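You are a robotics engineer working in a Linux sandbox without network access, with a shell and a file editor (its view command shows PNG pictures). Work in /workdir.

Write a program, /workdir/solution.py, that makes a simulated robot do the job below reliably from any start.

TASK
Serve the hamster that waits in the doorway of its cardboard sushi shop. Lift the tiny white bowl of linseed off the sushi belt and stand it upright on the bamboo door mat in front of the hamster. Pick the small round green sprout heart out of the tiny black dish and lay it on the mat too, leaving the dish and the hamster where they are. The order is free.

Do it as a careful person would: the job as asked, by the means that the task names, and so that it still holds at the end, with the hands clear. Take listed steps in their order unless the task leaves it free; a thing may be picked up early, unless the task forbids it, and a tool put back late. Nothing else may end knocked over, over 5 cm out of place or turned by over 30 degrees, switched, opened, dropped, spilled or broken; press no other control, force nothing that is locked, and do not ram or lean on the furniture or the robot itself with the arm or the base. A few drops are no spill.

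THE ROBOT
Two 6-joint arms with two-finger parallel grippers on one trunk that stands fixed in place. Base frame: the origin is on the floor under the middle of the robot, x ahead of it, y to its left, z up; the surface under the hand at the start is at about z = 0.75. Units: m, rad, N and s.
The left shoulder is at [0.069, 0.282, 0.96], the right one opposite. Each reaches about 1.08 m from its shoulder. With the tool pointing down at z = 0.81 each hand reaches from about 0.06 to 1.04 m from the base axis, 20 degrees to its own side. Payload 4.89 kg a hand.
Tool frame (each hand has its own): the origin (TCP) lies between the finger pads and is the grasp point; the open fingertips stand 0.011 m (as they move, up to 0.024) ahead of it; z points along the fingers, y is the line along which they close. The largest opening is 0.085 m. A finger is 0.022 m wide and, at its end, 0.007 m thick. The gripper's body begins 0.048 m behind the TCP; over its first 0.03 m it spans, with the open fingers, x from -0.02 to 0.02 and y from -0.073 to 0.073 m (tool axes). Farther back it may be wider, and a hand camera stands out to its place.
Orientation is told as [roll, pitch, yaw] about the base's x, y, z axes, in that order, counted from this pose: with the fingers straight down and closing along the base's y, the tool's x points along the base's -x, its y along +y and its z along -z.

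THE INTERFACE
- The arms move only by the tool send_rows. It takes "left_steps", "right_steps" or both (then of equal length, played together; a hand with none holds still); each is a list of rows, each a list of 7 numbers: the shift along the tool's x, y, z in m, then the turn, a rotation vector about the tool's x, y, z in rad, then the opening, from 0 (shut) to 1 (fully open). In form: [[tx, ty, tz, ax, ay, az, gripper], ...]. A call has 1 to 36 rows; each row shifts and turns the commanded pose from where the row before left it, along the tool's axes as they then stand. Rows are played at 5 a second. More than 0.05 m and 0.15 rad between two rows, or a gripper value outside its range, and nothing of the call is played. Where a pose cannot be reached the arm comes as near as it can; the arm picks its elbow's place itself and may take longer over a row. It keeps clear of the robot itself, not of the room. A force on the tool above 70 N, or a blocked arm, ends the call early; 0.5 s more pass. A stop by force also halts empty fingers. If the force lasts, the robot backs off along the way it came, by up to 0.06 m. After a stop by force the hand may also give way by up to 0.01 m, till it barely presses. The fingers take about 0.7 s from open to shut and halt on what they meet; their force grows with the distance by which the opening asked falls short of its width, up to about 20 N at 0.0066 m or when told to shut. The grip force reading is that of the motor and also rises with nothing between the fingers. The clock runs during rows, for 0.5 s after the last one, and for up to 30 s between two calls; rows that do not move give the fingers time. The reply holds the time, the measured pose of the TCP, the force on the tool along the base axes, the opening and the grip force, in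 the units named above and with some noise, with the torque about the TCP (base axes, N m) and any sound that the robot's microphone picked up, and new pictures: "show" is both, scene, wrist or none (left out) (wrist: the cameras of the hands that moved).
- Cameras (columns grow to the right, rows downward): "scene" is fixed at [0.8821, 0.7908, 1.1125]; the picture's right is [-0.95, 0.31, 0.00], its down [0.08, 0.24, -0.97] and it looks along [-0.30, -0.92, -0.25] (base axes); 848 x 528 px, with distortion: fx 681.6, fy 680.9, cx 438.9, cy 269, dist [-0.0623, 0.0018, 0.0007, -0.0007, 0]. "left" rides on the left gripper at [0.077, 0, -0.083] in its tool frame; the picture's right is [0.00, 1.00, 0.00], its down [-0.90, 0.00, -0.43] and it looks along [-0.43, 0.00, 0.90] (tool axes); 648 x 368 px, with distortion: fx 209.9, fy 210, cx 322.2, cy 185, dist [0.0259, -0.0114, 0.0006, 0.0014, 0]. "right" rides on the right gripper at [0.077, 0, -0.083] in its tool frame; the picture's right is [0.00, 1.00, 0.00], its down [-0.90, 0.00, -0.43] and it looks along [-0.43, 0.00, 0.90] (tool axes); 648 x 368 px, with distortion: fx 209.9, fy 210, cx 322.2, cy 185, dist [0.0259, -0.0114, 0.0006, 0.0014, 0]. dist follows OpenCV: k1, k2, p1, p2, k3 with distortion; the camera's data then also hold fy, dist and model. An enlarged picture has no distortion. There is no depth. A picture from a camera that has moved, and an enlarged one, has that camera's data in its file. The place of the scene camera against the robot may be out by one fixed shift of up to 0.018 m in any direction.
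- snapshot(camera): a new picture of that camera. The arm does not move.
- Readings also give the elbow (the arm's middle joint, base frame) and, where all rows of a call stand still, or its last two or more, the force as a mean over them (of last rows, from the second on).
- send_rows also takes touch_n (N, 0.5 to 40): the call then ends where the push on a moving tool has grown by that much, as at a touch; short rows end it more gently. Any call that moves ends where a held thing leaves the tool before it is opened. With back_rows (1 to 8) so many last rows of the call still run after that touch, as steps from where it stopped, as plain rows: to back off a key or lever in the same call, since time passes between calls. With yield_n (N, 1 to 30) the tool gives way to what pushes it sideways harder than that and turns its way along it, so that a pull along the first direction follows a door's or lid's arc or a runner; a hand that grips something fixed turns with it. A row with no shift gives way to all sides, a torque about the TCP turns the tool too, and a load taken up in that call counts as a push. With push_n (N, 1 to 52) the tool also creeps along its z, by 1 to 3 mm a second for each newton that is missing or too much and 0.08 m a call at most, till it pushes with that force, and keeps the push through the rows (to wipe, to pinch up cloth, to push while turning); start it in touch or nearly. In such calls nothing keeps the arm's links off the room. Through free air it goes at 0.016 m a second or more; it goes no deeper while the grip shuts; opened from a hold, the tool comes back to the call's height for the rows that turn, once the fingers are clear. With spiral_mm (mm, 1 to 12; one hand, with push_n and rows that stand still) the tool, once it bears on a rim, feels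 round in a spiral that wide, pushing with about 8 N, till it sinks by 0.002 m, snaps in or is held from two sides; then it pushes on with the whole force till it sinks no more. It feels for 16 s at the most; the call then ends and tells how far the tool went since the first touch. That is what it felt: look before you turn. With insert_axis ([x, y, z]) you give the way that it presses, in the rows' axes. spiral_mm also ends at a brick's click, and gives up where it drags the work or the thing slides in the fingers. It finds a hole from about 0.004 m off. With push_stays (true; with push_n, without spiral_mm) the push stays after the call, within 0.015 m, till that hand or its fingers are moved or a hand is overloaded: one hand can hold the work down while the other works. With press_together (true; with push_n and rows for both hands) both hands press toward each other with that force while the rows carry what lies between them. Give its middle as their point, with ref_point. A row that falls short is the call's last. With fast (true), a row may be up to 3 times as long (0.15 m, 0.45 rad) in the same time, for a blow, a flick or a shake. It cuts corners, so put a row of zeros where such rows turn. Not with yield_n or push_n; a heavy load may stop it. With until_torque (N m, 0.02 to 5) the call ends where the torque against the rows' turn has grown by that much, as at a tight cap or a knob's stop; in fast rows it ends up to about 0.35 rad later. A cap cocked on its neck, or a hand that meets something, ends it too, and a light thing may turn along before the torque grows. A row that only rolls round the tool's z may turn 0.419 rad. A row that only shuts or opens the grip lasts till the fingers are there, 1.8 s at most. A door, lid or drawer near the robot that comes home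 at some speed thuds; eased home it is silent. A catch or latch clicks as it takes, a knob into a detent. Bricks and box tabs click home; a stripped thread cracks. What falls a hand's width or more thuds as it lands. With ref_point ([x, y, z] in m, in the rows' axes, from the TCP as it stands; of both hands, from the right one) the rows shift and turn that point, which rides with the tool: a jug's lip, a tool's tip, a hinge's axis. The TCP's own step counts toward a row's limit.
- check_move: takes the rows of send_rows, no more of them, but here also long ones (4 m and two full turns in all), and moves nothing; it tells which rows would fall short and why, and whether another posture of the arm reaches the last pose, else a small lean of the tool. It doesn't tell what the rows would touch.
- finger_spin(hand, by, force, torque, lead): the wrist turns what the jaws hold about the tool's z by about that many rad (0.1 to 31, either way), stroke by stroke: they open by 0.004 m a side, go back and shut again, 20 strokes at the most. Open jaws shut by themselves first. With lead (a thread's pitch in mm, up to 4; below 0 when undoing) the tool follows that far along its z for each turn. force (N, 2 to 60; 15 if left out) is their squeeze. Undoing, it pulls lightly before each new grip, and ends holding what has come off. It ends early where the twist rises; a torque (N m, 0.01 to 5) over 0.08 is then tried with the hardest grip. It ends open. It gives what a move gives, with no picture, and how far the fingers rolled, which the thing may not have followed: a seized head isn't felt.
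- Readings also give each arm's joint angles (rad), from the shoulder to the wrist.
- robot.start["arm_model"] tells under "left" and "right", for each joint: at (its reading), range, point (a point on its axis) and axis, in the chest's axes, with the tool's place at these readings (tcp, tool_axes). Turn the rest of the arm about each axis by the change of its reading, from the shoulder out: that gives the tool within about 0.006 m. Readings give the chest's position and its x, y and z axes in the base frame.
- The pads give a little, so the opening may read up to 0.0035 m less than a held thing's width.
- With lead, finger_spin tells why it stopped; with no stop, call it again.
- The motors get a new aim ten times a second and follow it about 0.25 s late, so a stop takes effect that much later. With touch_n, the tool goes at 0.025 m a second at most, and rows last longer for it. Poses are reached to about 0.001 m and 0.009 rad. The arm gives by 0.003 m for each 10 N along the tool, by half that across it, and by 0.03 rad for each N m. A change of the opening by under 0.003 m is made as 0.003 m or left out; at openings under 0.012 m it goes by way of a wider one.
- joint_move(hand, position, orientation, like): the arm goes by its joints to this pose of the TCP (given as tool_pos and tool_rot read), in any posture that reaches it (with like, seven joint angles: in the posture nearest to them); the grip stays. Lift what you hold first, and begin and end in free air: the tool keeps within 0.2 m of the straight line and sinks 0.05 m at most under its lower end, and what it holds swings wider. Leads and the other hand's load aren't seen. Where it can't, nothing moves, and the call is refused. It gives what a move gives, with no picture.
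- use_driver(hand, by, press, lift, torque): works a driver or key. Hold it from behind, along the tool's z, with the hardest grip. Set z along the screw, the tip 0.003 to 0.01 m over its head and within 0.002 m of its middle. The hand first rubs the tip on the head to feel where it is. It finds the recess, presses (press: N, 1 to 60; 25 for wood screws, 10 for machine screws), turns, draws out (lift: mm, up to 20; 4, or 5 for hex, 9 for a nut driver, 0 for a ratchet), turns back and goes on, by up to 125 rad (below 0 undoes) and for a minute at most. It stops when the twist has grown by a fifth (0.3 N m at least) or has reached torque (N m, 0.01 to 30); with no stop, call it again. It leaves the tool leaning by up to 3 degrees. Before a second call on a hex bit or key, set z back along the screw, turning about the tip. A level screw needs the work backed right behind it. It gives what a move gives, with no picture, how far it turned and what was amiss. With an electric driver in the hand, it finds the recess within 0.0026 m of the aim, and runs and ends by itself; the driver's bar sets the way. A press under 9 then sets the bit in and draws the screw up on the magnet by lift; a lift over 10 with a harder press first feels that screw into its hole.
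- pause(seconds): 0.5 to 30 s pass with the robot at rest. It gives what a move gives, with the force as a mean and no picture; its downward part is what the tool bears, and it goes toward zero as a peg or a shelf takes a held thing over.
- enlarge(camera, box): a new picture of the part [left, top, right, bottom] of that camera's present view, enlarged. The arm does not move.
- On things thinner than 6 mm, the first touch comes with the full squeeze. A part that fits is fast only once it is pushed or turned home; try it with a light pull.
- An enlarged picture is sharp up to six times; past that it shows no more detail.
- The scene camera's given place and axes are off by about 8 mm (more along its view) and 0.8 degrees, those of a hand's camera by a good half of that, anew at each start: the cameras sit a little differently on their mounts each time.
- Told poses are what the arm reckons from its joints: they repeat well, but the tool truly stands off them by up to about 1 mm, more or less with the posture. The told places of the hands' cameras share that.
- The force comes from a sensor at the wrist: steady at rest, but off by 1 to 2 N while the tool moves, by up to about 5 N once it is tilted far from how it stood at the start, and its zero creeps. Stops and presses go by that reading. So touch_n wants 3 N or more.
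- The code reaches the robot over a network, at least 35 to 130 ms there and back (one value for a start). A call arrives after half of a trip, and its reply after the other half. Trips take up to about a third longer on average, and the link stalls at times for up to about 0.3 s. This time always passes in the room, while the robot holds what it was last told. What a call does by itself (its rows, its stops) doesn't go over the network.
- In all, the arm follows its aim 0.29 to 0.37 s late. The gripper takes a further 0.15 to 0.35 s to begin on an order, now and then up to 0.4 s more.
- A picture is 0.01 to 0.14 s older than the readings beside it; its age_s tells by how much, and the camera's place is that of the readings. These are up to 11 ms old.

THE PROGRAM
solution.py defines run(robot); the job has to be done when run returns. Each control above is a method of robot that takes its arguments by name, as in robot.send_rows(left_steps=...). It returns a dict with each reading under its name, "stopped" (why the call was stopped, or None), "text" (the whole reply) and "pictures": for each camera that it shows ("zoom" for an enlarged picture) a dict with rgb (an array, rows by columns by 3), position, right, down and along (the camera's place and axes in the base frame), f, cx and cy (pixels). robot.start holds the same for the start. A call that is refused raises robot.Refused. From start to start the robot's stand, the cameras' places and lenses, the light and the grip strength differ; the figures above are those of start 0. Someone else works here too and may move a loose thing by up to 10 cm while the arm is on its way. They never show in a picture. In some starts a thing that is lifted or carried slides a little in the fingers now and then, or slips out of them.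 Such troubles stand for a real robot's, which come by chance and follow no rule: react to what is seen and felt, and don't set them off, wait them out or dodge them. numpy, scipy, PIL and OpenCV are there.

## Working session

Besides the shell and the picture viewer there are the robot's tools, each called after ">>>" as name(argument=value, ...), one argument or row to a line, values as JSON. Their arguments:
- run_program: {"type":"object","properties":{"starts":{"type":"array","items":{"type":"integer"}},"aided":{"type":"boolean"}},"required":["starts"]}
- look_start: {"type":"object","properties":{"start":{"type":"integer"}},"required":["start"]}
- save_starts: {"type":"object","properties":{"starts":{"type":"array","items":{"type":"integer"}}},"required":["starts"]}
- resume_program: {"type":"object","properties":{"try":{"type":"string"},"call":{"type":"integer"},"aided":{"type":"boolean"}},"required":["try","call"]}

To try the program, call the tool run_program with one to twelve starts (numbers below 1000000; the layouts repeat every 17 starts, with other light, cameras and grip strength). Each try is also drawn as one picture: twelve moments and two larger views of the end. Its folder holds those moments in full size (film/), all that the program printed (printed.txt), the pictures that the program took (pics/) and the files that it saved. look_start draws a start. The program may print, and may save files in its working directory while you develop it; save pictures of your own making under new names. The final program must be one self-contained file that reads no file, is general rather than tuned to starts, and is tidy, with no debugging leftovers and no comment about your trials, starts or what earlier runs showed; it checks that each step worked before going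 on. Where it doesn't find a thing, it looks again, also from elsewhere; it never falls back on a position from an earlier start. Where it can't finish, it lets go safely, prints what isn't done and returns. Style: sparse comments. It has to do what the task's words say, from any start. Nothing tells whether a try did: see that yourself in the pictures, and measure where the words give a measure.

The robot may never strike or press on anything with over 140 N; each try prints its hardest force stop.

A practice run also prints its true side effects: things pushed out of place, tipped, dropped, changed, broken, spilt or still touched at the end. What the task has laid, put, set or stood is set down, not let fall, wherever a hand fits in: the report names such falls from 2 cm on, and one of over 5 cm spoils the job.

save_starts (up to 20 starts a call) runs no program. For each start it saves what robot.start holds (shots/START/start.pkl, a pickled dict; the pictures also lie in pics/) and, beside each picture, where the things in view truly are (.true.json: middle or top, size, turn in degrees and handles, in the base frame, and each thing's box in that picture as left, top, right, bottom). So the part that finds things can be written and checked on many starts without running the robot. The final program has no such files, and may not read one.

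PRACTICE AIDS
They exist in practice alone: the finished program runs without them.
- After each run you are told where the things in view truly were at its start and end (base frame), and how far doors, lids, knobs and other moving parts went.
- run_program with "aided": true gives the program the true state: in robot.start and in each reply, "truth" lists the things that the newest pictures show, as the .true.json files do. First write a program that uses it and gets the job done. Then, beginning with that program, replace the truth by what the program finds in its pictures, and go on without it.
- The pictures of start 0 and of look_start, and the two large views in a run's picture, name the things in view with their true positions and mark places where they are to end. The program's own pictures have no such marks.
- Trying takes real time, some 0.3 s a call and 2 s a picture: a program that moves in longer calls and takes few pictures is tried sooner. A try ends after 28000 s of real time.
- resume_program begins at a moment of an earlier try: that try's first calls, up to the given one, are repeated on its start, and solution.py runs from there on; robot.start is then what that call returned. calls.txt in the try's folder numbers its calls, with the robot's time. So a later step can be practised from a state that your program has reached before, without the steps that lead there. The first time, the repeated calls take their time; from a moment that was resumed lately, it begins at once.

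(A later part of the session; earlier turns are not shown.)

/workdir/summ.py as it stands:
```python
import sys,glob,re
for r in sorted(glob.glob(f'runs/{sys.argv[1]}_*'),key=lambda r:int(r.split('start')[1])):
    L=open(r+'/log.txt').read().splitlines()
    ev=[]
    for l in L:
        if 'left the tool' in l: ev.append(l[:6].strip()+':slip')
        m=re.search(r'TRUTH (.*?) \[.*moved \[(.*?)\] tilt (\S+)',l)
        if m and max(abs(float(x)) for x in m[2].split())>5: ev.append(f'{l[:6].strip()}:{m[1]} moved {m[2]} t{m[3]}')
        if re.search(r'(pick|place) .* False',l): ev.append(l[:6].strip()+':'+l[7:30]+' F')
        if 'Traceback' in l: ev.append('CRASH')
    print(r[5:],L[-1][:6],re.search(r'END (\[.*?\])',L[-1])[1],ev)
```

>>> run_program(
  starts=[37,38,39,40,41,42,43,44,45,46,47,48],
  aided=true,
)

```text
start 37: the program ran to its end; ended at 147 s after 176 calls; force stops 0; side effects: none; picture: runs/020_start37/film.png
truly, at the start (base frame, m): mini bowl middle [0.739, 0.288, 0.813], turned -90.0 degrees; bamboo door mat top [0.92, -0.016, 0.758], turned -90.0 degrees; sprout heart middle [0.808, 0.009, 0.809], turned -90.0 degrees; lap reset button middle [0.664, -0.266, 0.814], slid to -0.0 (shut 0.0, open 0.002); dusting brush middle [0.78, -0.198, 0.831], turned -91.0 degrees; direction lever middle [0.604, -0.24, 0.814], turned to -24.0 degrees (shut -24.0, open 24.0); speed dial middle [0.612, -0.187, 0.802], turned to 0.0 degrees (shut -120.0, open 120.0); lantern switch middle [0.612, -0.28, 0.798], turned to -11.0 degrees (shut -11.0, open 11.0); brush pot middle [0.78, -0.18, 0.793], turned -90.0 degrees; belt switch middle [0.612, -0.132, 0.798], turned to -11.0 degrees (shut -11.0, open 11.0); lid middle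 [0.73, -0.51, 0.96], turned -90.0 degrees; belt switch box plug middle [0.847, -0.405, 0.835], turned -90.0 degrees; belt switch box cord middle [0.77, -0.342, 0.76]; water dish middle [0.6, -0.37, 0.765], turned -90.0 degrees; chew stick middle [0.865, -0.18, 0.755], turned -96.0 degrees; broccoli floret middle [0.637, 0.395, 0.766], turned -98.0 degrees
truly, at the end (base frame, m): mini bowl middle [0.922, 0.01, 0.765], turned -97.0 degrees; bamboo door mat top [0.92, -0.016, 0.758], turned -90.0 degrees; sprout heart middle [0.917, -0.044, 0.764], turned -121.0 degrees; bamboo blind middle [0.962, -0.011, 0.845], turned to -0.0 degrees (shut 0.0, open 185.0); black mini dish middle [0.808, 0.01, 0.804], turned -90.0 degrees; red mini plate middle [0.796, 0.055, 0.808], turned -84.0 degrees; cardboard mini stool middle [0.862, 0.098, 0.773], turned -65.0 degrees; hamster figure middle [0.984, -0.001, 0.779], turned -90.0 degrees; bamboo door mat middle [0.935, -0.016, 0.757], turned -90.0 degrees; mini gourd ornament middle [0.745, 0.09, 0.819], turned -90.0 degrees; cress sprig middle [0.806, 0.163, 0.807], turned -25.0 degrees; mini pagoda ornament middle [0.744, 0.119, 0.82], turned -95.0 degrees; mini bonsai ornament middle [0.748, 0.147, 0.818], turned -96.0 degrees; red mini plate middle [0.697, 0.071, 0.808], turned -82.0 degrees; mini cask ornament middle [0.745, 0.176, 0.815], turned -102.0 degrees; sand bath tin middle [1.068, 0.055, 0.773], turned -90.0 degrees
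truly, parts that move: lap reset button slides from 0 (shut) to 2 (open) mm: -0 at the start, -0 to -0 on the way, -0 at the end; direction lever turns from -24 (shut) to 24 (open) degrees: -24 at the start, -24 to -24 on the way, -24 at the end; speed dial turns from -120 (shut) to 120 (open) degrees: 0 at the start, 0 to 0 on the way, 0 at the end; lantern switch turns from -11 (shut) to 11 (open) degrees: -11 at the start, -11 to -11 on the way, -11 at the end; belt switch turns from -11 (shut) to 11 (open) degrees: -11 at the start, -11 to -11 on the way, -11 at the end; bamboo blind turns from 0 (shut) to 185 (open) degrees: -0 at the start, -0 to -0 on the way, -0 at the end
Done: the bowl of linseed is on the mat.
Done: the sprout heart is on the mat.

start 38: the program ran to its end; ended at 143 s after 163 calls; force stops 0; side effects: none; picture: runs/020_start38/film.png
truly, at the start (base frame, m): mini bowl middle [0.739, 0.338, 0.813], turned -90.0 degrees; bamboo door mat top [0.92, 0.034, 0.758], turned -90.0 degrees; sprout heart middle [0.808, 0.059, 0.809], turned -90.0 degrees; direction lever middle [0.604, -0.19, 0.814], turned to -24.0 degrees (shut -24.0, open 24.0); speed dial middle [0.612, -0.137, 0.802], turned to 0.0 degrees (shut -120.0, open 120.0); belt switch middle [0.612, -0.082, 0.798], turned to -11.0 degrees (shut -11.0, open 11.0); lap reset button middle [0.664, -0.216, 0.814], slid to -0.0 (shut 0.0, open 0.002); mini sushi roll middle [0.612, 0.469, 0.765], turned -114.0 degrees; lantern switch middle [0.612, -0.23, 0.798], turned to -11.0 degrees (shut -11.0, open 11.0); egg mini sushi middle [0.613, 0.501, 0.765], turned -96.0 degrees; broccoli floret middle [0.642, 0.51, 0.766], turned -89.0 degrees; cucumber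 slice middle [0.638, 0.48, 0.762], turned -111.0 degrees; broccoli floret middle [0.637, 0.445, 0.766], turned -98.0 degrees; mini sushi roll middle [0.583, 0.482, 0.765], turned -69.0 degrees; carrot cube middle [0.612, 0.44, 0.765], turned -109.0 degrees; carrot mini sushi middle [0.611, 0.533, 0.765], turned -101.0 degrees
truly, at the end (base frame, m): mini bowl middle [0.923, 0.061, 0.765], turned -83.0 degrees; bamboo door mat top [0.921, 0.034, 0.758], turned -90.0 degrees; sprout heart middle [0.92, 0.011, 0.764], turned -121.0 degrees; bamboo blind middle [0.962, 0.039, 0.845], turned to -0.0 degrees (shut 0.0, open 185.0); black mini dish middle [0.808, 0.06, 0.804], turned -90.0 degrees; red mini plate middle [0.796, 0.105, 0.808], turned -84.0 degrees; cardboard mini stool middle [0.862, 0.148, 0.773], turned -65.0 degrees; hamster figure middle [0.984, 0.049, 0.779], turned -90.0 degrees; bamboo door mat middle [0.936, 0.034, 0.757], turned -90.0 degrees; mini gourd ornament middle [0.745, 0.14, 0.819], turned -90.0 degrees; mini pagoda ornament middle [0.744, 0.169, 0.82], turned -95.0 degrees; mini bonsai ornament middle [0.748, 0.197, 0.818], turned -96.0 degrees; red mini plate middle [0.697, 0.121, 0.808], turned -82.0 degrees; mini cask ornament middle [0.745, 0.226, 0.815], turned -102.0 degrees; sand bath tin middle [1.068, 0.105, 0.773], turned -90.0 degrees; white mini plate middle [0.698, 0.185, 0.808], turned -90.0 degrees
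truly, parts that move: direction lever turns from -24 (shut) to 24 (open) degrees: -24 at the start, -24 to -24 on the way, -24 at the end; speed dial turns from -120 (shut) to 120 (open) degrees: 0 at the start, 0 to 0 on the way, 0 at the end; belt switch turns from -11 (shut) to 11 (open) degrees: -11 at the start, -11 to -11 on the way, -11 at the end; lap reset button slides from 0 (shut) to 2 (open) mm: -0 at the start, -0 to -0 on the way, -0 at the end; lantern switch turns from -11 (shut) to 11 (open) degrees: -11 at the start, -11 to -11 on the way, -11 at the end; bamboo blind turns from 0 (shut) to 185 (open) degrees: -0 at the start, -0 to -0 on the way, -0 at the end
Done: the bowl of linseed is on the mat.
Done: the sprout heart is on the mat.

start 39: the program ran to its end; ended at 140 s after 188 calls; force stops 0; side effects: none; picture: runs/020_start39/film.png
truly, at the start (base frame, m): mini bowl middle [0.789, 0.338, 0.813], turned -90.0 degrees; bamboo door mat top [0.97, 0.034, 0.758], turned -90.0 degrees; sprout heart middle [0.858, 0.059, 0.809], turned -90.0 degrees; direction lever middle [0.654, -0.19, 0.814], turned to -24.0 degrees (shut -24.0, open 24.0); speed dial middle [0.662, -0.137, 0.802], turned to 0.0 degrees (shut -120.0, open 120.0); belt switch middle [0.662, -0.082, 0.798], turned to -11.0 degrees (shut -11.0, open 11.0); dried chicken shred middle [0.747, 0.266, 0.809], turned -42.0 degrees; chequered mini plate middle [0.747, 0.266, 0.808], turned -70.0 degrees; cardboard mini stool middle [0.686, 0.254, 0.77], turned -88.0 degrees; lantern switch middle [0.662, -0.23, 0.798], turned to -11.0 degrees (shut -11.0, open 11.0); lap reset button middle [0.714, -0.216, 0.814], slid to -0.0 (shut 0.0, open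 0.002); white mini plate middle [0.748, 0.185, 0.808], turned -90.0 degrees; carrot cube middle [0.634, 0.447, 0.765], turned -93.0 degrees; carrot cube middle [0.662, 0.44, 0.765], turned -109.0 degrees; mini teapot ornament middle [0.794, 0.256, 0.818], turned -112.0 degrees; mini cask ornament middle [0.795, 0.226, 0.815], turned -102.0 degrees
truly, at the end (base frame, m): mini bowl middle [0.971, 0.058, 0.765], turned -83.0 degrees; bamboo door mat top [0.97, 0.034, 0.758], turned -90.0 degrees; sprout heart middle [0.97, 0.009, 0.764], turned -129.0 degrees; red mini plate middle [0.846, 0.105, 0.808], turned -84.0 degrees; black mini dish middle [0.858, 0.06, 0.804], turned -90.0 degrees; mini gourd ornament middle [0.795, 0.14, 0.819], turned -90.0 degrees; mini pagoda ornament middle [0.794, 0.169, 0.82], turned -95.0 degrees; cardboard mini stool middle [0.912, 0.148, 0.773], turned -65.0 degrees; mini bonsai ornament middle [0.798, 0.197, 0.818], turned -96.0 degrees; bamboo blind middle [1.012, 0.039, 0.845], turned to -0.0 degrees (shut 0.0, open 185.0); red mini plate middle [0.747, 0.121, 0.808], turned -82.0 degrees; mini cask ornament middle [0.795, 0.226, 0.815], turned -102.0 degrees; white mini plate middle [0.748, 0.185, 0.808], turned -90.0 degrees; mini teapot ornament middle [0.794, 0.256, 0.818], turned -112.0 degrees; bamboo door mat middle [0.986, 0.034, 0.757], turned -90.0 degrees; hamster figure middle [1.034, 0.049, 0.779], turned -90.0 degrees
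truly, parts that move: direction lever turns from -24 (shut) to 24 (open) degrees: -24 at the start, -24 to -24 on the way, -24 at the end; speed dial turns from -120 (shut) to 120 (open) degrees: 0 at the start, 0 to 0 on the way, 0 at the end; belt switch turns from -11 (shut) to 11 (open) degrees: -11 at the start, -11 to -11 on the way, -11 at the end; lantern switch turns from -11 (shut) to 11 (open) degrees: -11 at the start, -11 to -11 on the way, -11 at the end; lap reset button slides from 0 (shut) to 2 (open) mm: -0 at the start, -0 to -0 on the way, -0 at the end; bamboo blind turns from 0 (shut) to 185 (open) degrees: -0 at the start, -0 to -0 on the way, -0 at the end
Done: the bowl of linseed is on the mat.
Done: the sprout heart is on the mat.

start 40: the program ran to its end; ended at 339 s after 433 calls; force stops 0; side effects: none; picture: runs/020_start40/film.png
truly, at the start (base frame, m): mini bowl middle [0.739, 0.288, 0.813], turned -90.0 degrees; bamboo door mat top [0.92, -0.016, 0.758], turned -90.0 degrees; sprout heart middle [0.808, 0.009, 0.809], turned -90.0 degrees; belt switch middle [0.612, -0.132, 0.798], turned to -11.0 degrees (shut -11.0, open 11.0); speed dial middle [0.612, -0.187, 0.802], turned to 0.0 degrees (shut -120.0, open 120.0); direction lever middle [0.604, -0.24, 0.814], turned to -24.0 degrees (shut -24.0, open 24.0); lap reset button middle [0.664, -0.266, 0.814], slid to -0.0 (shut 0.0, open 0.002); lantern switch middle [0.612, -0.28, 0.798], turned to -11.0 degrees (shut -11.0, open 11.0); dried chicken shred middle [0.697, 0.216, 0.809], turned -42.0 degrees; chequered mini plate middle [0.697, 0.216, 0.808], turned -70.0 degrees; dusting brush middle [0.78, -0.198, 0.831], turned -91.0 degrees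; red mini plate middle [0.697, 0.071, 0.808], turned -82.0 degrees; carrot cube middle [0.584, 0.397, 0.765], turned -93.0 degrees; carrot cube middle [0.612, 0.39, 0.765], turned -109.0 degrees; broccoli floret middle [0.637, 0.395, 0.766], turned -98.0 degrees; cardboard mini stool middle [0.636, 0.204, 0.77], turned -88.0 degrees
truly, at the end (base frame, m): mini bowl middle [0.922, 0.008, 0.765], turned -96.0 degrees; bamboo door mat top [0.92, -0.016, 0.758], turned -90.0 degrees; white mini plate middle [0.8, 0.252, 0.808], turned -90.0 degrees; bedroom lid middle [1.059, 0.341, 0.929], turned to -0.0 degrees (shut 0.0, open 105.0); broccoli floret middle [0.642, 0.46, 0.766], turned -89.0 degrees; cucumber slice middle [0.638, 0.43, 0.762], turned -111.0 degrees; broccoli floret middle [0.637, 0.395, 0.766], turned -98.0 degrees; cucumber slice middle [0.64, 0.494, 0.762], turned -103.0 degrees; egg mini sushi middle [0.613, 0.451, 0.765], turned -96.0 degrees; mini teapot ornament middle [0.744, 0.206, 0.818], turned -112.0 degrees; mini sushi roll middle [0.612, 0.419, 0.765], turned -114.0 degrees; food tray middle [0.612, 0.442, 0.761], turned -90.0 degrees; carrot mini sushi middle [0.611, 0.483, 0.765], turned -101.0 degrees; carrot cube middle [0.612, 0.39, 0.765], turned -109.0 degrees; dried chicken shred middle [0.697, 0.216, 0.809], turned -42.0 degrees; chequered mini plate middle [0.697, 0.216, 0.808], turned -70.0 degrees
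truly, parts that move: belt switch turns from -11 (shut) to 11 (open) degrees: -11 at the start, -11 to -11 on the way, -11 at the end; speed dial turns from -120 (shut) to 120 (open) degrees: 0 at the start, 0 to 0 on the way, 0 at the end; direction lever turns from -24 (shut) to 24 (open) degrees: -24 at the start, -24 to -24 on the way, -24 at the end; lap reset button slides from 0 (shut) to 2 (open) mm: -0 at the start, -0 to -0 on the way, -0 at the end; lantern switch turns from -11 (shut) to 11 (open) degrees: -11 at the start, -11 to -11 on the way, -11 at the end; bamboo blind turns from 0 (shut) to 185 (open) degrees: -0 at the start, -0 to -0 on the way, -0 at the end; bedroom lid turns from 0 (shut) to 105 (open) degrees: -0 at the start, -0 to -0 on the way, -0 at the end
Done: the bowl of linseed is on the mat.
Not done: the sprout heart is not on the mat.

start 41: the program ran to its end; ended at 141 s after 163 calls; force stops 0; side effects: none; picture: runs/020_start41/film.png
truly, at the start (base frame, m): mini bowl middle [0.739, 0.338, 0.813], turned -90.0 degrees; bamboo door mat top [0.92, 0.034, 0.758], turned -90.0 degrees; sprout heart middle [0.808, 0.059, 0.809], turned -90.0 degrees; direction lever middle [0.604, -0.19, 0.814], turned to -24.0 degrees (shut -24.0, open 24.0); lap reset button middle [0.664, -0.216, 0.814], slid to -0.0 (shut 0.0, open 0.002); speed dial middle [0.612, -0.137, 0.802], turned to 0.0 degrees (shut -120.0, open 120.0); lantern switch middle [0.612, -0.23, 0.798], turned to -11.0 degrees (shut -11.0, open 11.0); carrot cube middle [0.584, 0.447, 0.765], turned -93.0 degrees; mini sushi roll middle [0.583, 0.482, 0.765], turned -69.0 degrees; mini sushi roll middle [0.612, 0.469, 0.765], turned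 -114.0 degrees; carrot cube middle [0.612, 0.44, 0.765], turned -109.0 degrees; broccoli floret middle [0.637, 0.445, 0.766], turned -98.0 degrees; egg mini sushi middle [0.613, 0.501, 0.765], turned -96.0 degrees; egg mini sushi middle [0.583, 0.514, 0.765], turned -105.0 degrees; cucumber slice middle [0.638, 0.48, 0.762], turned -111.0 degrees; food tray middle [0.612, 0.492, 0.761], turned -90.0 degrees
truly, at the end (base frame, m): mini bowl middle [0.924, 0.06, 0.765], turned -95.0 degrees; bamboo door mat top [0.92, 0.034, 0.758], turned -90.0 degrees; sprout heart middle [0.92, 0.01, 0.764], turned -112.0 degrees; bamboo blind middle [0.962, 0.039, 0.845], turned to -0.0 degrees (shut 0.0, open 185.0); black mini dish middle [0.808, 0.06, 0.804], turned -90.0 degrees; red mini plate middle [0.796, 0.105, 0.808], turned -84.0 degrees; cardboard mini stool middle [0.862, 0.148, 0.773], turned -65.0 degrees; hamster figure middle [0.984, 0.049, 0.779], turned -90.0 degrees; bamboo door mat middle [0.936, 0.034, 0.757], turned -90.0 degrees; mini gourd ornament middle [0.745, 0.14, 0.819], turned -90.0 degrees; mini pagoda ornament middle [0.744, 0.169, 0.82], turned -95.0 degrees; mini bonsai ornament middle [0.748, 0.197, 0.818], turned -96.0 degrees; red mini plate middle [0.697, 0.121, 0.808], turned -82.0 degrees; mini cask ornament middle [0.745, 0.226, 0.815], turned -102.0 degrees; sand bath tin middle [1.068, 0.105, 0.773], turned -90.0 degrees; white mini plate middle [0.698, 0.185, 0.808], turned -90.0 degrees
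truly, parts that move: direction lever turns from -24 (shut) to 24 (open) degrees: -24 at the start, -24 to -24 on the way, -24 at the end; lap reset button slides from 0 (shut) to 2 (open) mm: -0 at the start, -0 to -0 on the way, -0 at the end; speed dial turns from -120 (shut) to 120 (open) degrees: 0 at the start, 0 to 0 on the way, 0 at the end; lantern switch turns from -11 (shut) to 11 (open) degrees: -11 at the start, -11 to -11 on the way, -11 at the end; bamboo blind turns from 0 (shut) to 185 (open) degrees: -0 at the start, -0 to -0 on the way, -0 at the end
Done: the bowl of linseed is on the mat.
Done: the sprout heart is on the mat.

start 42: the program ran to its end; ended at 142 s after 194 calls; force stops 0; side effects: none; picture: runs/020_start42/film.png
truly, at the start (base frame, m): mini bowl middle [0.789, 0.338, 0.813], turned -90.0 degrees; bamboo door mat top [0.97, 0.034, 0.758], turned -90.0 degrees; sprout heart middle [0.858, 0.059, 0.809], turned -90.0 degrees; direction lever middle [0.654, -0.19, 0.814], turned to -24.0 degrees (shut -24.0, open 24.0); lap reset button middle [0.714, -0.216, 0.814], slid to -0.0 (shut 0.0, open 0.002); lantern switch middle [0.662, -0.23, 0.798], turned to -11.0 degrees (shut -11.0, open 11.0); speed dial middle [0.662, -0.137, 0.802], turned to 0.0 degrees (shut -120.0, open 120.0); lid middle [0.78, -0.46, 0.96], turned -90.0 degrees; belt switch middle [0.662, -0.082, 0.798], turned to -11.0 degrees (shut -11.0, open 11.0); water dish middle [0.65, -0.32, 0.765], turned -90.0 degrees; dusting brush middle [0.83, -0.148, 0.831], turned -91.0 degrees; brush pot middle [0.83, -0.13, 0.793], turned -90.0 degrees; belt switch box cord middle [0.82, -0.292, 0.76]; water bottle middle [0.78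, -0.46, 0.856], turned -90.0 degrees; belt switch box plug middle [0.897, -0.355, 0.835], turned -90.0 degrees; sponge middle [0.65, -0.43, 0.766]
truly, at the end (base frame, m): mini bowl middle [0.971, 0.057, 0.765], turned -86.0 degrees; bamboo door mat top [0.97, 0.034, 0.758], turned -90.0 degrees; sprout heart middle [0.969, 0.007, 0.764], turned -129.0 degrees; red mini plate middle [0.846, 0.105, 0.808], turned -84.0 degrees; black mini dish middle [0.858, 0.06, 0.804], turned -90.0 degrees; mini gourd ornament middle [0.795, 0.14, 0.819], turned -90.0 degrees; mini pagoda ornament middle [0.794, 0.169, 0.82], turned -95.0 degrees; cress sprig middle [0.856, 0.213, 0.807], turned -25.0 degrees; cardboard mini stool middle [0.912, 0.148, 0.773], turned -65.0 degrees; mini bonsai ornament middle [0.798, 0.197, 0.818], turned -96.0 degrees; bamboo blind middle [1.012, 0.039, 0.845], turned to -0.0 degrees (shut 0.0, open 185.0); red mini plate middle [0.747, 0.121, 0.808], turned -82.0 degrees; mini cask ornament middle [0.795, 0.226, 0.815], turned -102.0 degrees; white mini plate middle [0.748, 0.185, 0.808], turned -90.0 degrees; mini teapot ornament middle [0.794, 0.256, 0.818], turned -112.0 degrees; bamboo door mat middle [0.986, 0.034, 0.757], turned -90.0 degrees
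truly, parts that move: direction lever turns from -24 (shut) to 24 (open) degrees: -24 at the start, -24 to -24 on the way, -24 at the end; lap reset button slides from 0 (shut) to 2 (open) mm: -0 at the start, -0 to -0 on the way, -0 at the end; lantern switch turns from -11 (shut) to 11 (open) degrees: -11 at the start, -11 to -11 on the way, -11 at the end; speed dial turns from -120 (shut) to 120 (open) degrees: 0 at the start, 0 to 0 on the way, 0 at the end; belt switch turns from -11 (shut) to 11 (open) degrees: -11 at the start, -11 to -11 on the way, -11 at the end; bamboo blind turns from 0 (shut) to 185 (open) degrees: -0 at the start, -0 to -0 on the way, -0 at the end
Done: the bowl of linseed is on the mat.
Done: the sprout heart is on the mat.

start 43: the program ran to its end; ended at 147 s after 169 calls; force stops 0; side effects: none; picture: runs/020_start43/film.png
truly, at the start (base frame, m): mini bowl middle [0.739, 0.288, 0.813], turned -90.0 degrees; bamboo door mat top [0.92, -0.016, 0.758], turned -90.0 degrees; sprout heart middle [0.808, 0.009, 0.809], turned -90.0 degrees; dried chicken shred middle [0.697, 0.216, 0.809], turned -42.0 degrees; chequered mini plate middle [0.697, 0.216, 0.808], turned -70.0 degrees; mini teapot ornament middle [0.744, 0.206, 0.818], turned -112.0 degrees; belt switch middle [0.612, -0.132, 0.798], turned to -11.0 degrees (shut -11.0, open 11.0); speed dial middle [0.612, -0.187, 0.802], turned to 0.0 degrees (shut -120.0, open 120.0); cardboard mini stool middle [0.636, 0.204, 0.77], turned -88.0 degrees; mini cask ornament middle [0.745, 0.176, 0.815], turned -102.0 degrees; direction lever middle [0.604, -0.24, 0.814], turned to -24.0 degrees (shut -24.0, open 24.0); white mini plate middle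 [0.698, 0.135, 0.808], turned -90.0 degrees; mini bonsai ornament middle [0.748, 0.147, 0.818], turned -96.0 degrees; lap reset button middle [0.664, -0.266, 0.814], slid to -0.0 (shut 0.0, open 0.002); carrot cube middle [0.612, 0.39, 0.765], turned -109.0 degrees; white mini plate middle [0.8, 0.252, 0.808], turned -90.0 degrees
truly, at the end (base frame, m): mini bowl middle [0.922, 0.007, 0.765], turned -97.0 degrees; bamboo door mat top [0.92, -0.016, 0.758], turned -90.0 degrees; sprout heart middle [0.92, -0.046, 0.764], turned -122.0 degrees; bamboo blind middle [0.962, -0.011, 0.845], turned to -0.0 degrees (shut 0.0, open 185.0); black mini dish middle [0.808, 0.01, 0.804], turned -90.0 degrees; red mini plate middle [0.796, 0.055, 0.808], turned -84.0 degrees; cardboard mini stool middle [0.862, 0.098, 0.773], turned -65.0 degrees; hamster figure middle [0.984, -0.001, 0.779], turned -90.0 degrees; bamboo door mat middle [0.935, -0.016, 0.757], turned -90.0 degrees; mini gourd ornament middle [0.745, 0.09, 0.819], turned -90.0 degrees; mini pagoda ornament middle [0.744, 0.119, 0.82], turned -95.0 degrees; mini bonsai ornament middle [0.748, 0.147, 0.818], turned -96.0 degrees; red mini plate middle [0.697, 0.071, 0.808], turned -82.0 degrees; mini cask ornament middle [0.745, 0.176, 0.815], turned -102.0 degrees; sand bath tin middle [1.068, 0.055, 0.773], turned -90.0 degrees; white mini plate middle [0.698, 0.135, 0.808], turned -90.0 degrees
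truly, parts that move: belt switch turns from -11 (shut) to 11 (open) degrees: -11 at the start, -11 to -11 on the way, -11 at the end; speed dial turns from -120 (shut) to 120 (open) degrees: 0 at the start, 0 to 0 on the way, 0 at the end; direction lever turns from -24 (shut) to 24 (open) degrees: -24 at the start, -24 to -24 on the way, -24 at the end; lap reset button slides from 0 (shut) to 2 (open) mm: -0 at the start, -0 to -0 on the way, -0 at the end; bamboo blind turns from 0 (shut) to 185 (open) degrees: -0 at the start, -0 to -0 on the way, -0 at the end
Done: the bowl of linseed is on the mat.
Done: the sprout heart is on the mat.

start 44: the program ran to its end; ended at 137 s after 163 calls; force stops 0; side effects: none; picture: runs/020_start44/film.png
truly, at the start (base frame, m): mini bowl middle [0.739, 0.338, 0.813], turned -90.0 degrees; bamboo door mat top [0.92, 0.034, 0.758], turned -90.0 degrees; sprout heart middle [0.808, 0.059, 0.809], turned -90.0 degrees; direction lever middle [0.604, -0.19, 0.814], turned to -24.0 degrees (shut -24.0, open 24.0); speed dial middle [0.612, -0.137, 0.802], turned to 0.0 degrees (shut -120.0, open 120.0); belt switch middle [0.612, -0.082, 0.798], turned to -11.0 degrees (shut -11.0, open 11.0); carrot cube middle [0.584, 0.447, 0.765], turned -93.0 degrees; lap reset button middle [0.664, -0.216, 0.814], slid to -0.0 (shut 0.0, open 0.002); lantern switch middle [0.612, -0.23, 0.798], turned to -11.0 degrees (shut -11.0, open 11.0); carrot cube middle [0.612, 0.44, 0.765], turned -109.0 degrees; mini sushi roll middle [0.583, 0.482, 0.765], turned -69.0 degrees; mini sushi roll middle [0.612, 0.469, 0.765], turned -114.0 degrees; broccoli floret middle [0.637, 0.445, 0.766], turned -98.0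 degrees; egg mini sushi middle [0.583, 0.514, 0.765], turned -105.0 degrees; egg mini sushi middle [0.613, 0.501, 0.765], turned -96.0 degrees; food tray middle [0.612, 0.492, 0.761], turned -90.0 degrees
truly, at the end (base frame, m): mini bowl middle [0.921, 0.06, 0.765], turned -98.0 degrees; bamboo door mat top [0.92, 0.034, 0.758], turned -90.0 degrees; sprout heart middle [0.919, 0.01, 0.764], turned -131.0 degrees; bamboo blind middle [0.962, 0.039, 0.845], turned to -0.0 degrees (shut 0.0, open 185.0); black mini dish middle [0.808, 0.06, 0.804], turned -90.0 degrees; red mini plate middle [0.796, 0.105, 0.808], turned -84.0 degrees; cardboard mini stool middle [0.862, 0.148, 0.773], turned -65.0 degrees; hamster figure middle [0.984, 0.049, 0.779], turned -90.0 degrees; bamboo door mat middle [0.936, 0.034, 0.757], turned -90.0 degrees; mini gourd ornament middle [0.745, 0.14, 0.819], turned -90.0 degrees; cress sprig middle [0.806, 0.213, 0.807], turned -25.0 degrees; mini pagoda ornament middle [0.744, 0.169, 0.82], turned -95.0 degrees; mini bonsai ornament middle [0.748, 0.197, 0.818], turned -96.0 degrees; red mini plate middle [0.697, 0.121, 0.808], turned -82.0 degrees; mini cask ornament middle [0.745, 0.226, 0.815], turned -102.0 degrees; white mini plate middle [0.698, 0.185, 0.808], turned -90.0 degrees
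truly, parts that move: direction lever turns from -24 (shut) to 24 (open) degrees: -24 at the start, -24 to -24 on the way, -24 at the end; speed dial turns from -120 (shut) to 120 (open) degrees: 0 at the start, 0 to 0 on the way, 0 at the end; belt switch turns from -11 (shut) to 11 (open) degrees: -11 at the start, -11 to -11 on the way, -11 at the end; lap reset button slides from 0 (shut) to 2 (open) mm: -0 at the start, -0 to -0 on the way, -0 at the end; lantern switch turns from -11 (shut) to 11 (open) degrees: -11 at the start, -11 to -11 on the way, -11 at the end; bamboo blind turns from 0 (shut) to 185 (open) degrees: -0 at the start, -0 to -0 on the way, -0 at the end
Done: the bowl of linseed is on the mat.
Done: the sprout heart is on the mat.

start 45: the program ran to its end; ended at 151 s after 191 calls; force stops 0; side effects: none; picture: runs/020_start45/film.png
truly, at the start (base frame, m): mini bowl middle [0.789, 0.338, 0.813], turned -90.0 degrees; bamboo door mat top [0.97, 0.034, 0.758], turned -90.0 degrees; sprout heart middle [0.858, 0.059, 0.809], turned -90.0 degrees; direction lever middle [0.654, -0.19, 0.814], turned to -24.0 degrees (shut -24.0, open 24.0); speed dial middle [0.662, -0.137, 0.802], turned to 0.0 degrees (shut -120.0, open 120.0); belt switch middle [0.662, -0.082, 0.798], turned to -11.0 degrees (shut -11.0, open 11.0); lantern switch middle [0.662, -0.23, 0.798], turned to -11.0 degrees (shut -11.0, open 11.0); lap reset button middle [0.714, -0.216, 0.814], slid to -0.0 (shut 0.0, open 0.002); carrot cube middle [0.634, 0.447, 0.765], turned -93.0 degrees; carrot cube middle [0.662, 0.44, 0.765], turned -109.0 degrees; mini sushi roll middle [0.633, 0.482, 0.765], turned -69.0 degrees; mini sushi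 roll middle [0.662, 0.469, 0.765], turned -114.0 degrees; broccoli floret middle [0.687, 0.445, 0.766], turned -98.0 degrees; dried chicken shred middle [0.747, 0.266, 0.809], turned -42.0 degrees; chequered mini plate middle [0.747, 0.266, 0.808], turned -70.0 degrees; egg mini sushi middle [0.633, 0.514, 0.765], turned -105.0 degrees
truly, at the end (base frame, m): mini bowl middle [0.972, 0.059, 0.765], turned -82.0 degrees; bamboo door mat top [0.971, 0.034, 0.758], turned -90.0 degrees; sprout heart middle [0.967, 0.008, 0.764], turned -129.0 degrees; red mini plate middle [0.846, 0.105, 0.808], turned -84.0 degrees; black mini dish middle [0.858, 0.06, 0.804], turned -90.0 degrees; mini gourd ornament middle [0.795, 0.14, 0.819], turned -90.0 degrees; mini pagoda ornament middle [0.794, 0.169, 0.82], turned -95.0 degrees; cress sprig middle [0.856, 0.213, 0.807], turned -25.0 degrees; cardboard mini stool middle [0.912, 0.148, 0.773], turned -65.0 degrees; mini bonsai ornament middle [0.798, 0.197, 0.818], turned -96.0 degrees; bamboo blind middle [1.012, 0.039, 0.845], turned to -0.0 degrees (shut 0.0, open 185.0); red mini plate middle [0.747, 0.121, 0.808], turned -82.0 degrees; mini cask ornament middle [0.795, 0.226, 0.815], turned -102.0 degrees; white mini plate middle [0.748, 0.185, 0.808], turned -90.0 degrees; mini teapot ornament middle [0.794, 0.256, 0.818], turned -112.0 degrees; bamboo door mat middle [0.987, 0.034, 0.757], turned -90.0 degrees
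truly, parts that move: direction lever turns from -24 (shut) to 24 (open) degrees: -24 at the start, -24 to -24 on the way, -24 at the end; speed dial turns from -120 (shut) to 120 (open) degrees: 0 at the start, 0 to 0 on the way, 0 at the end; belt switch turns from -11 (shut) to 11 (open) degrees: -11 at the start, -11 to -11 on the way, -11 at the end; lantern switch turns from -11 (shut) to 11 (open) degrees: -11 at the start, -11 to -11 on the way, -11 at the end; lap reset button slides from 0 (shut) to 2 (open) mm: -0 at the start, -0 to -0 on the way, -0 at the end; bamboo blind turns from 0 (shut) to 185 (open) degrees: -0 at the start, -0 to -0 on the way, -0 at the end
Done: the bowl of linseed is on the mat.
Done: the sprout heart is on the mat.

start 46: the program ran to its end; ended at 150 s after 165 calls; force stops 0; side effects: none; picture: runs/020_start46/film.png
truly, at the start (base frame, m): mini bowl middle [0.739, 0.338, 0.813], turned -90.0 degrees; bamboo door mat top [0.92, 0.034, 0.758], turned -90.0 degrees; sprout heart middle [0.808, 0.059, 0.809], turned -90.0 degrees; dried chicken shred middle [0.697, 0.266, 0.809], turned -42.0 degrees; chequered mini plate middle [0.697, 0.266, 0.808], turned -70.0 degrees; direction lever middle [0.604, -0.19, 0.814], turned to -24.0 degrees (shut -24.0, open 24.0); speed dial middle [0.612, -0.137, 0.802], turned to 0.0 degrees (shut -120.0, open 120.0); belt switch middle [0.612, -0.082, 0.798], turned to -11.0 degrees (shut -11.0, open 11.0); cardboard mini stool middle [0.636, 0.254, 0.77], turned -88.0 degrees; lap reset button middle [0.664, -0.216, 0.814], slid to -0.0 (shut 0.0, open 0.002); mini teapot ornament middle [0.744, 0.256, 0.818], turned -112.0 degrees; white mini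 plate middle [0.698, 0.185, 0.808], turned -90.0 degrees; mini cask ornament middle [0.745, 0.226, 0.815], turned -102.0 degrees; lantern switch middle [0.612, -0.23, 0.798], turned to -11.0 degrees (shut -11.0, open 11.0); carrot cube middle [0.612, 0.44, 0.765], turned -109.0 degrees; white mini saucer middle [0.656, 0.225, 0.757], turned -90.0 degrees
truly, at the end (base frame, m): mini bowl middle [0.922, 0.059, 0.765], turned -97.0 degrees; bamboo door mat top [0.92, 0.034, 0.758], turned -90.0 degrees; sprout heart middle [0.919, 0.01, 0.764], turned -131.0 degrees; bamboo blind middle [0.962, 0.039, 0.845], turned to -0.0 degrees (shut 0.0, open 185.0); black mini dish middle [0.808, 0.06, 0.804], turned -90.0 degrees; red mini plate middle [0.796, 0.105, 0.808], turned -84.0 degrees; cardboard mini stool middle [0.862, 0.148, 0.773], turned -65.0 degrees; hamster figure middle [0.984, 0.049, 0.779], turned -90.0 degrees; bamboo door mat middle [0.936, 0.034, 0.757], turned -90.0 degrees; mini gourd ornament middle [0.745, 0.14, 0.819], turned -90.0 degrees; cress sprig middle [0.806, 0.213, 0.807], turned -25.0 degrees; mini pagoda ornament middle [0.744, 0.169, 0.82], turned -95.0 degrees; mini bonsai ornament middle [0.748, 0.197, 0.818], turned -96.0 degrees; red mini plate middle [0.697, 0.121, 0.808], turned -82.0 degrees; mini cask ornament middle [0.745, 0.226, 0.815], turned -102.0 degrees; sand bath tin middle [1.068, 0.105, 0.773], turned -90.0 degrees
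truly, parts that move: direction lever turns from -24 (shut) to 24 (open) degrees: -24 at the start, -24 to -24 on the way, -24 at the end; speed dial turns from -120 (shut) to 120 (open) degrees: 0 at the start, 0 to 0 on the way, 0 at the end; belt switch turns from -11 (shut) to 11 (open) degrees: -11 at the start, -11 to -11 on the way, -11 at the end; lap reset button slides from 0 (shut) to 2 (open) mm: -0 at the start, -0 to -0 on the way, -0 at the end; lantern switch turns from -11 (shut) to 11 (open) degrees: -11 at the start, -11 to -11 on the way, -11 at the end; bamboo blind turns from 0 (shut) to 185 (open) degrees: -0 at the start, -0 to -0 on the way, -0 at the end
Done: the bowl of linseed is on the mat.
Done: the sprout heart is on the mat.

start 47: the program ran to its end; ended at 139 s after 176 calls; force stops 0; side effects: none; picture: runs/020_start47/film.png
truly, at the start (base frame, m): mini bowl middle [0.789, 0.338, 0.813], turned -90.0 degrees; bamboo door mat top [0.97, 0.034, 0.758], turned -90.0 degrees; sprout heart middle [0.858, 0.059, 0.809], turned -90.0 degrees; direction lever middle [0.654, -0.19, 0.814], turned to -24.0 degrees (shut -24.0, open 24.0); speed dial middle [0.662, -0.137, 0.802], turned to 0.0 degrees (shut -120.0, open 120.0); belt switch middle [0.662, -0.082, 0.798], turned to -11.0 degrees (shut -11.0, open 11.0); lantern switch middle [0.662, -0.23, 0.798], turned to -11.0 degrees (shut -11.0, open 11.0); lap reset button middle [0.714, -0.216, 0.814], slid to -0.0 (shut 0.0, open 0.002); carrot cube middle [0.634, 0.447, 0.765], turned -93.0 degrees; mini sushi roll middle [0.633, 0.482, 0.765], turned -69.0 degrees; carrot cube middle [0.662, 0.44, 0.765], turned -109.0 degrees; mini sushi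 roll middle [0.662, 0.469, 0.765], turned -114.0 degrees; egg mini sushi middle [0.633, 0.514, 0.765], turned -105.0 degrees; broccoli floret middle [0.687, 0.445, 0.766], turned -98.0 degrees; egg mini sushi middle [0.663, 0.501, 0.765], turned -96.0 degrees; food tray middle [0.662, 0.492, 0.761], turned -90.0 degrees
truly, at the end (base frame, m): mini bowl middle [0.973, 0.06, 0.765], turned -86.0 degrees; bamboo door mat top [0.97, 0.034, 0.758], turned -90.0 degrees; sprout heart middle [0.97, 0.008, 0.764], turned -120.0 degrees; red mini plate middle [0.846, 0.105, 0.808], turned -84.0 degrees; black mini dish middle [0.858, 0.06, 0.804], turned -90.0 degrees; bamboo blind middle [1.012, 0.039, 0.845], turned to -0.0 degrees (shut 0.0, open 185.0); cardboard mini stool middle [0.912, 0.148, 0.773], turned -65.0 degrees; mini gourd ornament middle [0.795, 0.14, 0.819], turned -90.0 degrees; mini pagoda ornament middle [0.794, 0.169, 0.82], turned -95.0 degrees; mini bonsai ornament middle [0.798, 0.197, 0.818], turned -96.0 degrees; mini cask ornament middle [0.795, 0.226, 0.815], turned -102.0 degrees; red mini plate middle [0.747, 0.121, 0.808], turned -82.0 degrees; bamboo door mat middle [0.986, 0.034, 0.757], turned -90.0 degrees; hamster figure middle [1.034, 0.049, 0.779], turned -90.0 degrees; white mini plate middle [0.748, 0.185, 0.808], turned -90.0 degrees; mini teapot ornament middle [0.794, 0.256, 0.818], turned -112.0 degrees
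truly, parts that move: direction lever turns from -24 (shut) to 24 (open) degrees: -24 at the start, -24 to -24 on the way, -24 at the end; speed dial turns from -120 (shut) to 120 (open) degrees: 0 at the start, 0 to 0 on the way, 0 at the end; belt switch turns from -11 (shut) to 11 (open) degrees: -11 at the start, -11 to -11 on the way, -11 at the end; lantern switch turns from -11 (shut) to 11 (open) degrees: -11 at the start, -11 to -11 on the way, -11 at the end; lap reset button slides from 0 (shut) to 2 (open) mm: -0 at the start, -0 to -0 on the way, -0 at the end; bamboo blind turns from 0 (shut) to 185 (open) degrees: -0 at the start, -0 to -0 on the way, -0 at the end
Done: the bowl of linseed is on the mat.
Done: the sprout heart is on the mat.

start 48: the program ran to its end; ended at 141 s after 191 calls; force stops 0; side effects: none; picture: runs/020_start48/film.png
truly, at the start (base frame, m): mini bowl middle [0.789, 0.338, 0.813], turned -90.0 degrees; bamboo door mat top [0.97, 0.034, 0.758], turned -90.0 degrees; sprout heart middle [0.858, 0.059, 0.809], turned -90.0 degrees; direction lever middle [0.654, -0.19, 0.814], turned to -24.0 degrees (shut -24.0, open 24.0); carrot cube middle [0.662, 0.44, 0.765], turned -109.0 degrees; carrot cube middle [0.634, 0.447, 0.765], turned -93.0 degrees; lap reset button middle [0.714, -0.216, 0.814], slid to -0.0 (shut 0.0, open 0.002); broccoli floret middle [0.687, 0.445, 0.766], turned -98.0 degrees; lantern switch middle [0.662, -0.23, 0.798], turned to -11.0 degrees (shut -11.0, open 11.0); mini sushi roll middle [0.662, 0.469, 0.765], turned -114.0 degrees; speed dial middle [0.662, -0.137, 0.802], turned to 0.0 degrees (shut -120.0, open 120.0); dried chicken shred middle [0.747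, 0.266, 0.809], turned -42.0 degrees; chequered mini plate middle [0.747, 0.266, 0.808], turned -70.0 degrees; mini sushi roll middle [0.633, 0.482, 0.765], turned -69.0 degrees; cucumber slice middle [0.688, 0.48, 0.762], turned -111.0 degrees; egg mini sushi middle [0.663, 0.501, 0.765], turned -96.0 degrees
truly, at the end (base frame, m): mini bowl middle [0.97, 0.057, 0.765], turned -97.0 degrees; bamboo door mat top [0.97, 0.034, 0.758], turned -90.0 degrees; sprout heart middle [0.968, 0.004, 0.764], turned -131.0 degrees; red mini plate middle [0.846, 0.105, 0.808], turned -84.0 degrees; black mini dish middle [0.858, 0.06, 0.804], turned -90.0 degrees; mini gourd ornament middle [0.795, 0.14, 0.819], turned -90.0 degrees; mini pagoda ornament middle [0.794, 0.169, 0.82], turned -95.0 degrees; cress sprig middle [0.856, 0.213, 0.807], turned -25.0 degrees; cardboard mini stool middle [0.912, 0.148, 0.773], turned -65.0 degrees; mini bonsai ornament middle [0.798, 0.197, 0.818], turned -96.0 degrees; bamboo blind middle [1.012, 0.039, 0.845], turned to -0.0 degrees (shut 0.0, open 185.0); red mini plate middle [0.747, 0.121, 0.808], turned -82.0 degrees; mini cask ornament middle [0.795, 0.226, 0.815], turned -102.0 degrees; white mini plate middle [0.748, 0.185, 0.808], turned -90.0 degrees; mini teapot ornament middle [0.794, 0.256, 0.818], turned -112.0 degrees; bamboo door mat middle [0.985, 0.034, 0.757], turned -90.0 degrees
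truly, parts that move: direction lever turns from -24 (shut) to 24 (open) degrees: -24 at the start, -24 to -24 on the way, -24 at the end; lap reset button slides from 0 (shut) to 2 (open) mm: -0 at the start, -0 to -0 on the way, -0 at the end; lantern switch turns from -11 (shut) to 11 (open) degrees: -11 at the start, -11 to -11 on the way, -11 at the end; speed dial turns from -120 (shut) to 120 (open) degrees: 0 at the start, 0 to 0 on the way, 0 at the end; bamboo blind turns from 0 (shut) to 185 (open) degrees: -0 at the start, -0 to -0 on the way, -0 at the end
Done: the bowl of linseed is on the mat.
Done: the sprout heart is on the mat.
```

```bash
cd /workdir; python summ.py 020; sed -n '/sight the sprout/,$p' runs/020_start40/log.txt | grep -v "short\|best_match" | cut -c1-190 | head -70
```

```text
020_start37  147.4 [(True, 1), (True, 1)] []
020_start38  143.0 [(True, 1), (True, 1)] []
020_start39  140.1 [(True, 1), (True, 1)] []
020_start40  339.3 [(True, 1), (False, 7)] ['137.9:slip', '140.8:place the sprout heart  F']
020_start41  141.3 [(True, 1), (True, 1)] []
020_start42  142.2 [(True, 1), (True, 1)] []
020_start43  146.9 [(True, 1), (True, 1)] []
020_start44  137.0 [(True, 1), (True, 1)] []
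020_start45  151.1 [(True, 1), (True, 1)] []
020_start46  150.3 [(True, 1), (True, 1)] []
020_start47  138.8 [(True, 1), (True, 1)] []
020_start48  140.8 [(True, 1), (True, 1)] []
 107.5 sight the sprout heart True [808.    8.2 806.6] err [ 0.  -0.8 -2.4] served False dish False cpu0.3
 107.5 grasp_turn (array([808.2,   8. , 803.6]), [0.0, -0.05, -0.75]) cpu0.1
 116.5 fit    sprout heart 3 q0.88 [808.1   8.5 809. ] err [ 0.1 -0.5 -0. ] cpu0.1
 116.5 sight the sprout heart True [808.1   8.5 808.6] err [ 0.1 -0.5 -0.4] served False dish True cpu0.1
 116.5 grasp_turn (array([808.2,   8.5, 807.4]), [0.0, -0.05, -0.13]) cpu0.1
 120.6 fit    sprout heart 2 q0.83 [807.9   8.8 808.6] err [-0.1 -0.2 -0.4] cpu0.0
 122.8    rows 6 touch [807.    8.  839.3] F [0.4, 0.3, 0.0] w 0.0227 0.0  
 125.5    rows 4 touch [806.2   8.9 831.7] F [0.5, -0.1, 0.2] w 0.0227 0.1  
 131.4    rows 5  [806.4   8.7 847.8] F [0.4, 0.2, -0.4] w 0.0108 21.3  
 131.4 pick the sprout heart True offset [-0.4  0.1 -1.1] cpu0.4
 131.4 seat_pose (array([916.3, -43.6, 762.4]), [-0.0, -0.33, -0.65]) cpu0.1
 137.9    rows 26  [910.  -39.4 806. ] F [0.5, 0.6, -0.5] w 0.0061 0.1 stopped in row 26 (left hand): the held thing left the tool; the commanded pose is now the measured one 
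 137.9 travel False (array([916.3, -43.6, 784.4]), [-0.0, -0.33, -0.65]) cpu0.2
 140.8 place the sprout heart False [916.3 -44.2 763.6] err [-94.7  -5.2  -0.4] cpu0.4
 149.7 fit    mini bowl 3 q0.75 [922.6   6.9 764.3] err [ 0.6 -1.1 -0.7] cpu0.0
 149.7 sight the bowl of linseed True [922.6   6.9 764.6] err [ 0.6 -1.1 -0.4] served True dish True cpu0.1
 149.7 find_hamster [964.3  -5.8 785.6] cpu0.0
 156.9 sight the sprout heart False [916.3 -44.2 763.6] err [-94.7  -5.2  -0.4] served False dish True cpu0.2
 164.1 fit    sprout heart 3 q0.59 [1009.4  -40.3  762.7] err [-1.6 -1.3 -1.3] cpu0.1
 164.1 fit    sprout heart 3 q0.50 [964.4  76.9 767. ] err [-46.6 115.9   3. ] cpu0.1
 164.1 sight the sprout heart False [916.3 -44.2 763.6] err [-94.7  -5.2  -0.4] served False dish True cpu0.3
 170.7 sight the sprout heart False [916.3 -44.2 763.6] err [-94.7  -5.2  -0.4] served False dish True cpu0.3
 178.7 fit    sprout heart 3 q0.53 [971.2  75.5 757.4] err [-39.8 114.5  -6.6] cpu0.1
 178.7 sight the sprout heart False [916.3 -44.2 763.6] err [-94.7  -5.2  -0.4] served False dish True cpu0.3
 185.1 sight the sprout heart False [916.3 -44.2 763.6] err [-94.7  -5.2  -0.4] served False dish True cpu0.2
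 190.9 sight the sprout heart False [916.3 -44.2 763.6] err [-94.7  -5.2  -0.4] served False dish True cpu0.2
 196.6 sight the sprout heart False [916.3 -44.2 763.6] err [-94.7  -5.2  -0.4] served False dish True cpu0.2
 204.1 sight the sprout heart False [916.3 -44.2 763.6] err [-94.7  -5.2  -0.4] served False dish True cpu0.2
 213.7 sight the sprout heart False [916.3 -44.2 763.6] err [-94.7  -5.2  -0.4] served False dish True cpu0.2
 220.1 sight the sprout heart False [916.3 -44.2 763.6] err [-94.7  -5.2  -0.4] served False dish True cpu0.2
 226.8 sight the sprout heart False [916.3 -44.2 763.6] err [-94.7  -5.2  -0.4] served False dish True cpu0.2
 233.2 fit    sprout heart 3 q0.50 [639.  497.5 758.2] err [-372.   536.5   -5.8] cpu0.1
 233.2 fit    sprout heart 3 q0.49 [635.5 425.9 762.2] err [-375.5  464.9   -1.8] cpu0.1
 233.2 sight the sprout heart False [916.3 -44.2 763.6] err [-94.7  -5.2  -0.4] served False dish True cpu0.5
 241.4 sight the sprout heart False [916.3 -44.2 763.6] err [-94.7  -5.2  -0.4] served False dish True cpu0.2
 251.9 sight the sprout heart False [916.3 -44.2 763.6] err [-94.7  -5.2  -0.4] served False dish True cpu0.3
 258.7 fit    sprout heart 3 q0.62 [1006.4  -39.6  764.7] err [-4.6 -0.6  0.7] cpu0.1
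 258.7 sight the sprout heart False [916.3 -44.2 763.6] err [-94.7  -5.2  -0.4] served False dish True cpu0.4
 266.2 sight the sprout heart False [916.3 -44.2 763.6] err [-94.7  -5.2  -0.4] served False dish True cpu0.3
 275.3 fit    sprout heart 3 q0.50 [969.9  75.  759.4] err [-41.1 114.   -4.6] cpu0.1
 275.3 sight the sprout heart False [916.3 -44.2 763.6] err [-94.7  -5.2  -0.4] served False dish True cpu0.3
 281.7 sight the sprout heart False [916.3 -44.2 763.6] err [-94.7  -5.2  -0.4] served False dish True cpu0.2
 287.6 sight the sprout heart False [916.3 -44.2 763.6] err [-94.7  -5.2  -0.4] served False dish True cpu0.2
 293.3 sight the sprout heart False [916.3 -44.2 763.6] err [-94.7  -5.2  -0.4] served False dish True cpu0.2
 300.7 sight the sprout heart False [916.3 -44.2 763.6] err [-94.7  -5.2  -0.4] served False dish True cpu0.2
 310.4 sight the sprout heart False [916.3 -44.2 763.6] err [-94.7  -5.2  -0.4] served False dish True cpu0.2
 317.7 sight the sprout heart False [916.3 -44.2 763.6] err [-94.7  -5.2  -0.4] served False dish True cpu0.2
 324.4 sight the sprout heart False [916.3 -44.2 763.6] err [-94.7  -5.2  -0.4] served False dish True cpu0.2
 330.9 fit    sprout heart 3 q0.49 [635.1 425.5 762.6] err [-375.9  464.5   -1.4] cpu0.1
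 330.9 fit    sprout heart 3 q0.51 [642.7 488.6 768.7] err [-368.3  527.6    4.7] cpu0.1
 330.9 sight the sprout heart False [916.3 -44.2 763.6] err [-94.7  -5.2  -0.4] served False dish True cpu0.5
 339.3 sight the sprout heart False [916.3 -44.2 763.6] err [-94.7  -5.2  -0.4] served False dish True cpu0.2
 339.3 END [(True, 1), (False, 7)] {'mini bowl': (array([922.,   8., 765.]), 0), 'sprout heart': (array([1011.,  -39.,  764.]), 76), 'black mini dish': (array([808.,  10., 804.]), 0), 'bambo
```

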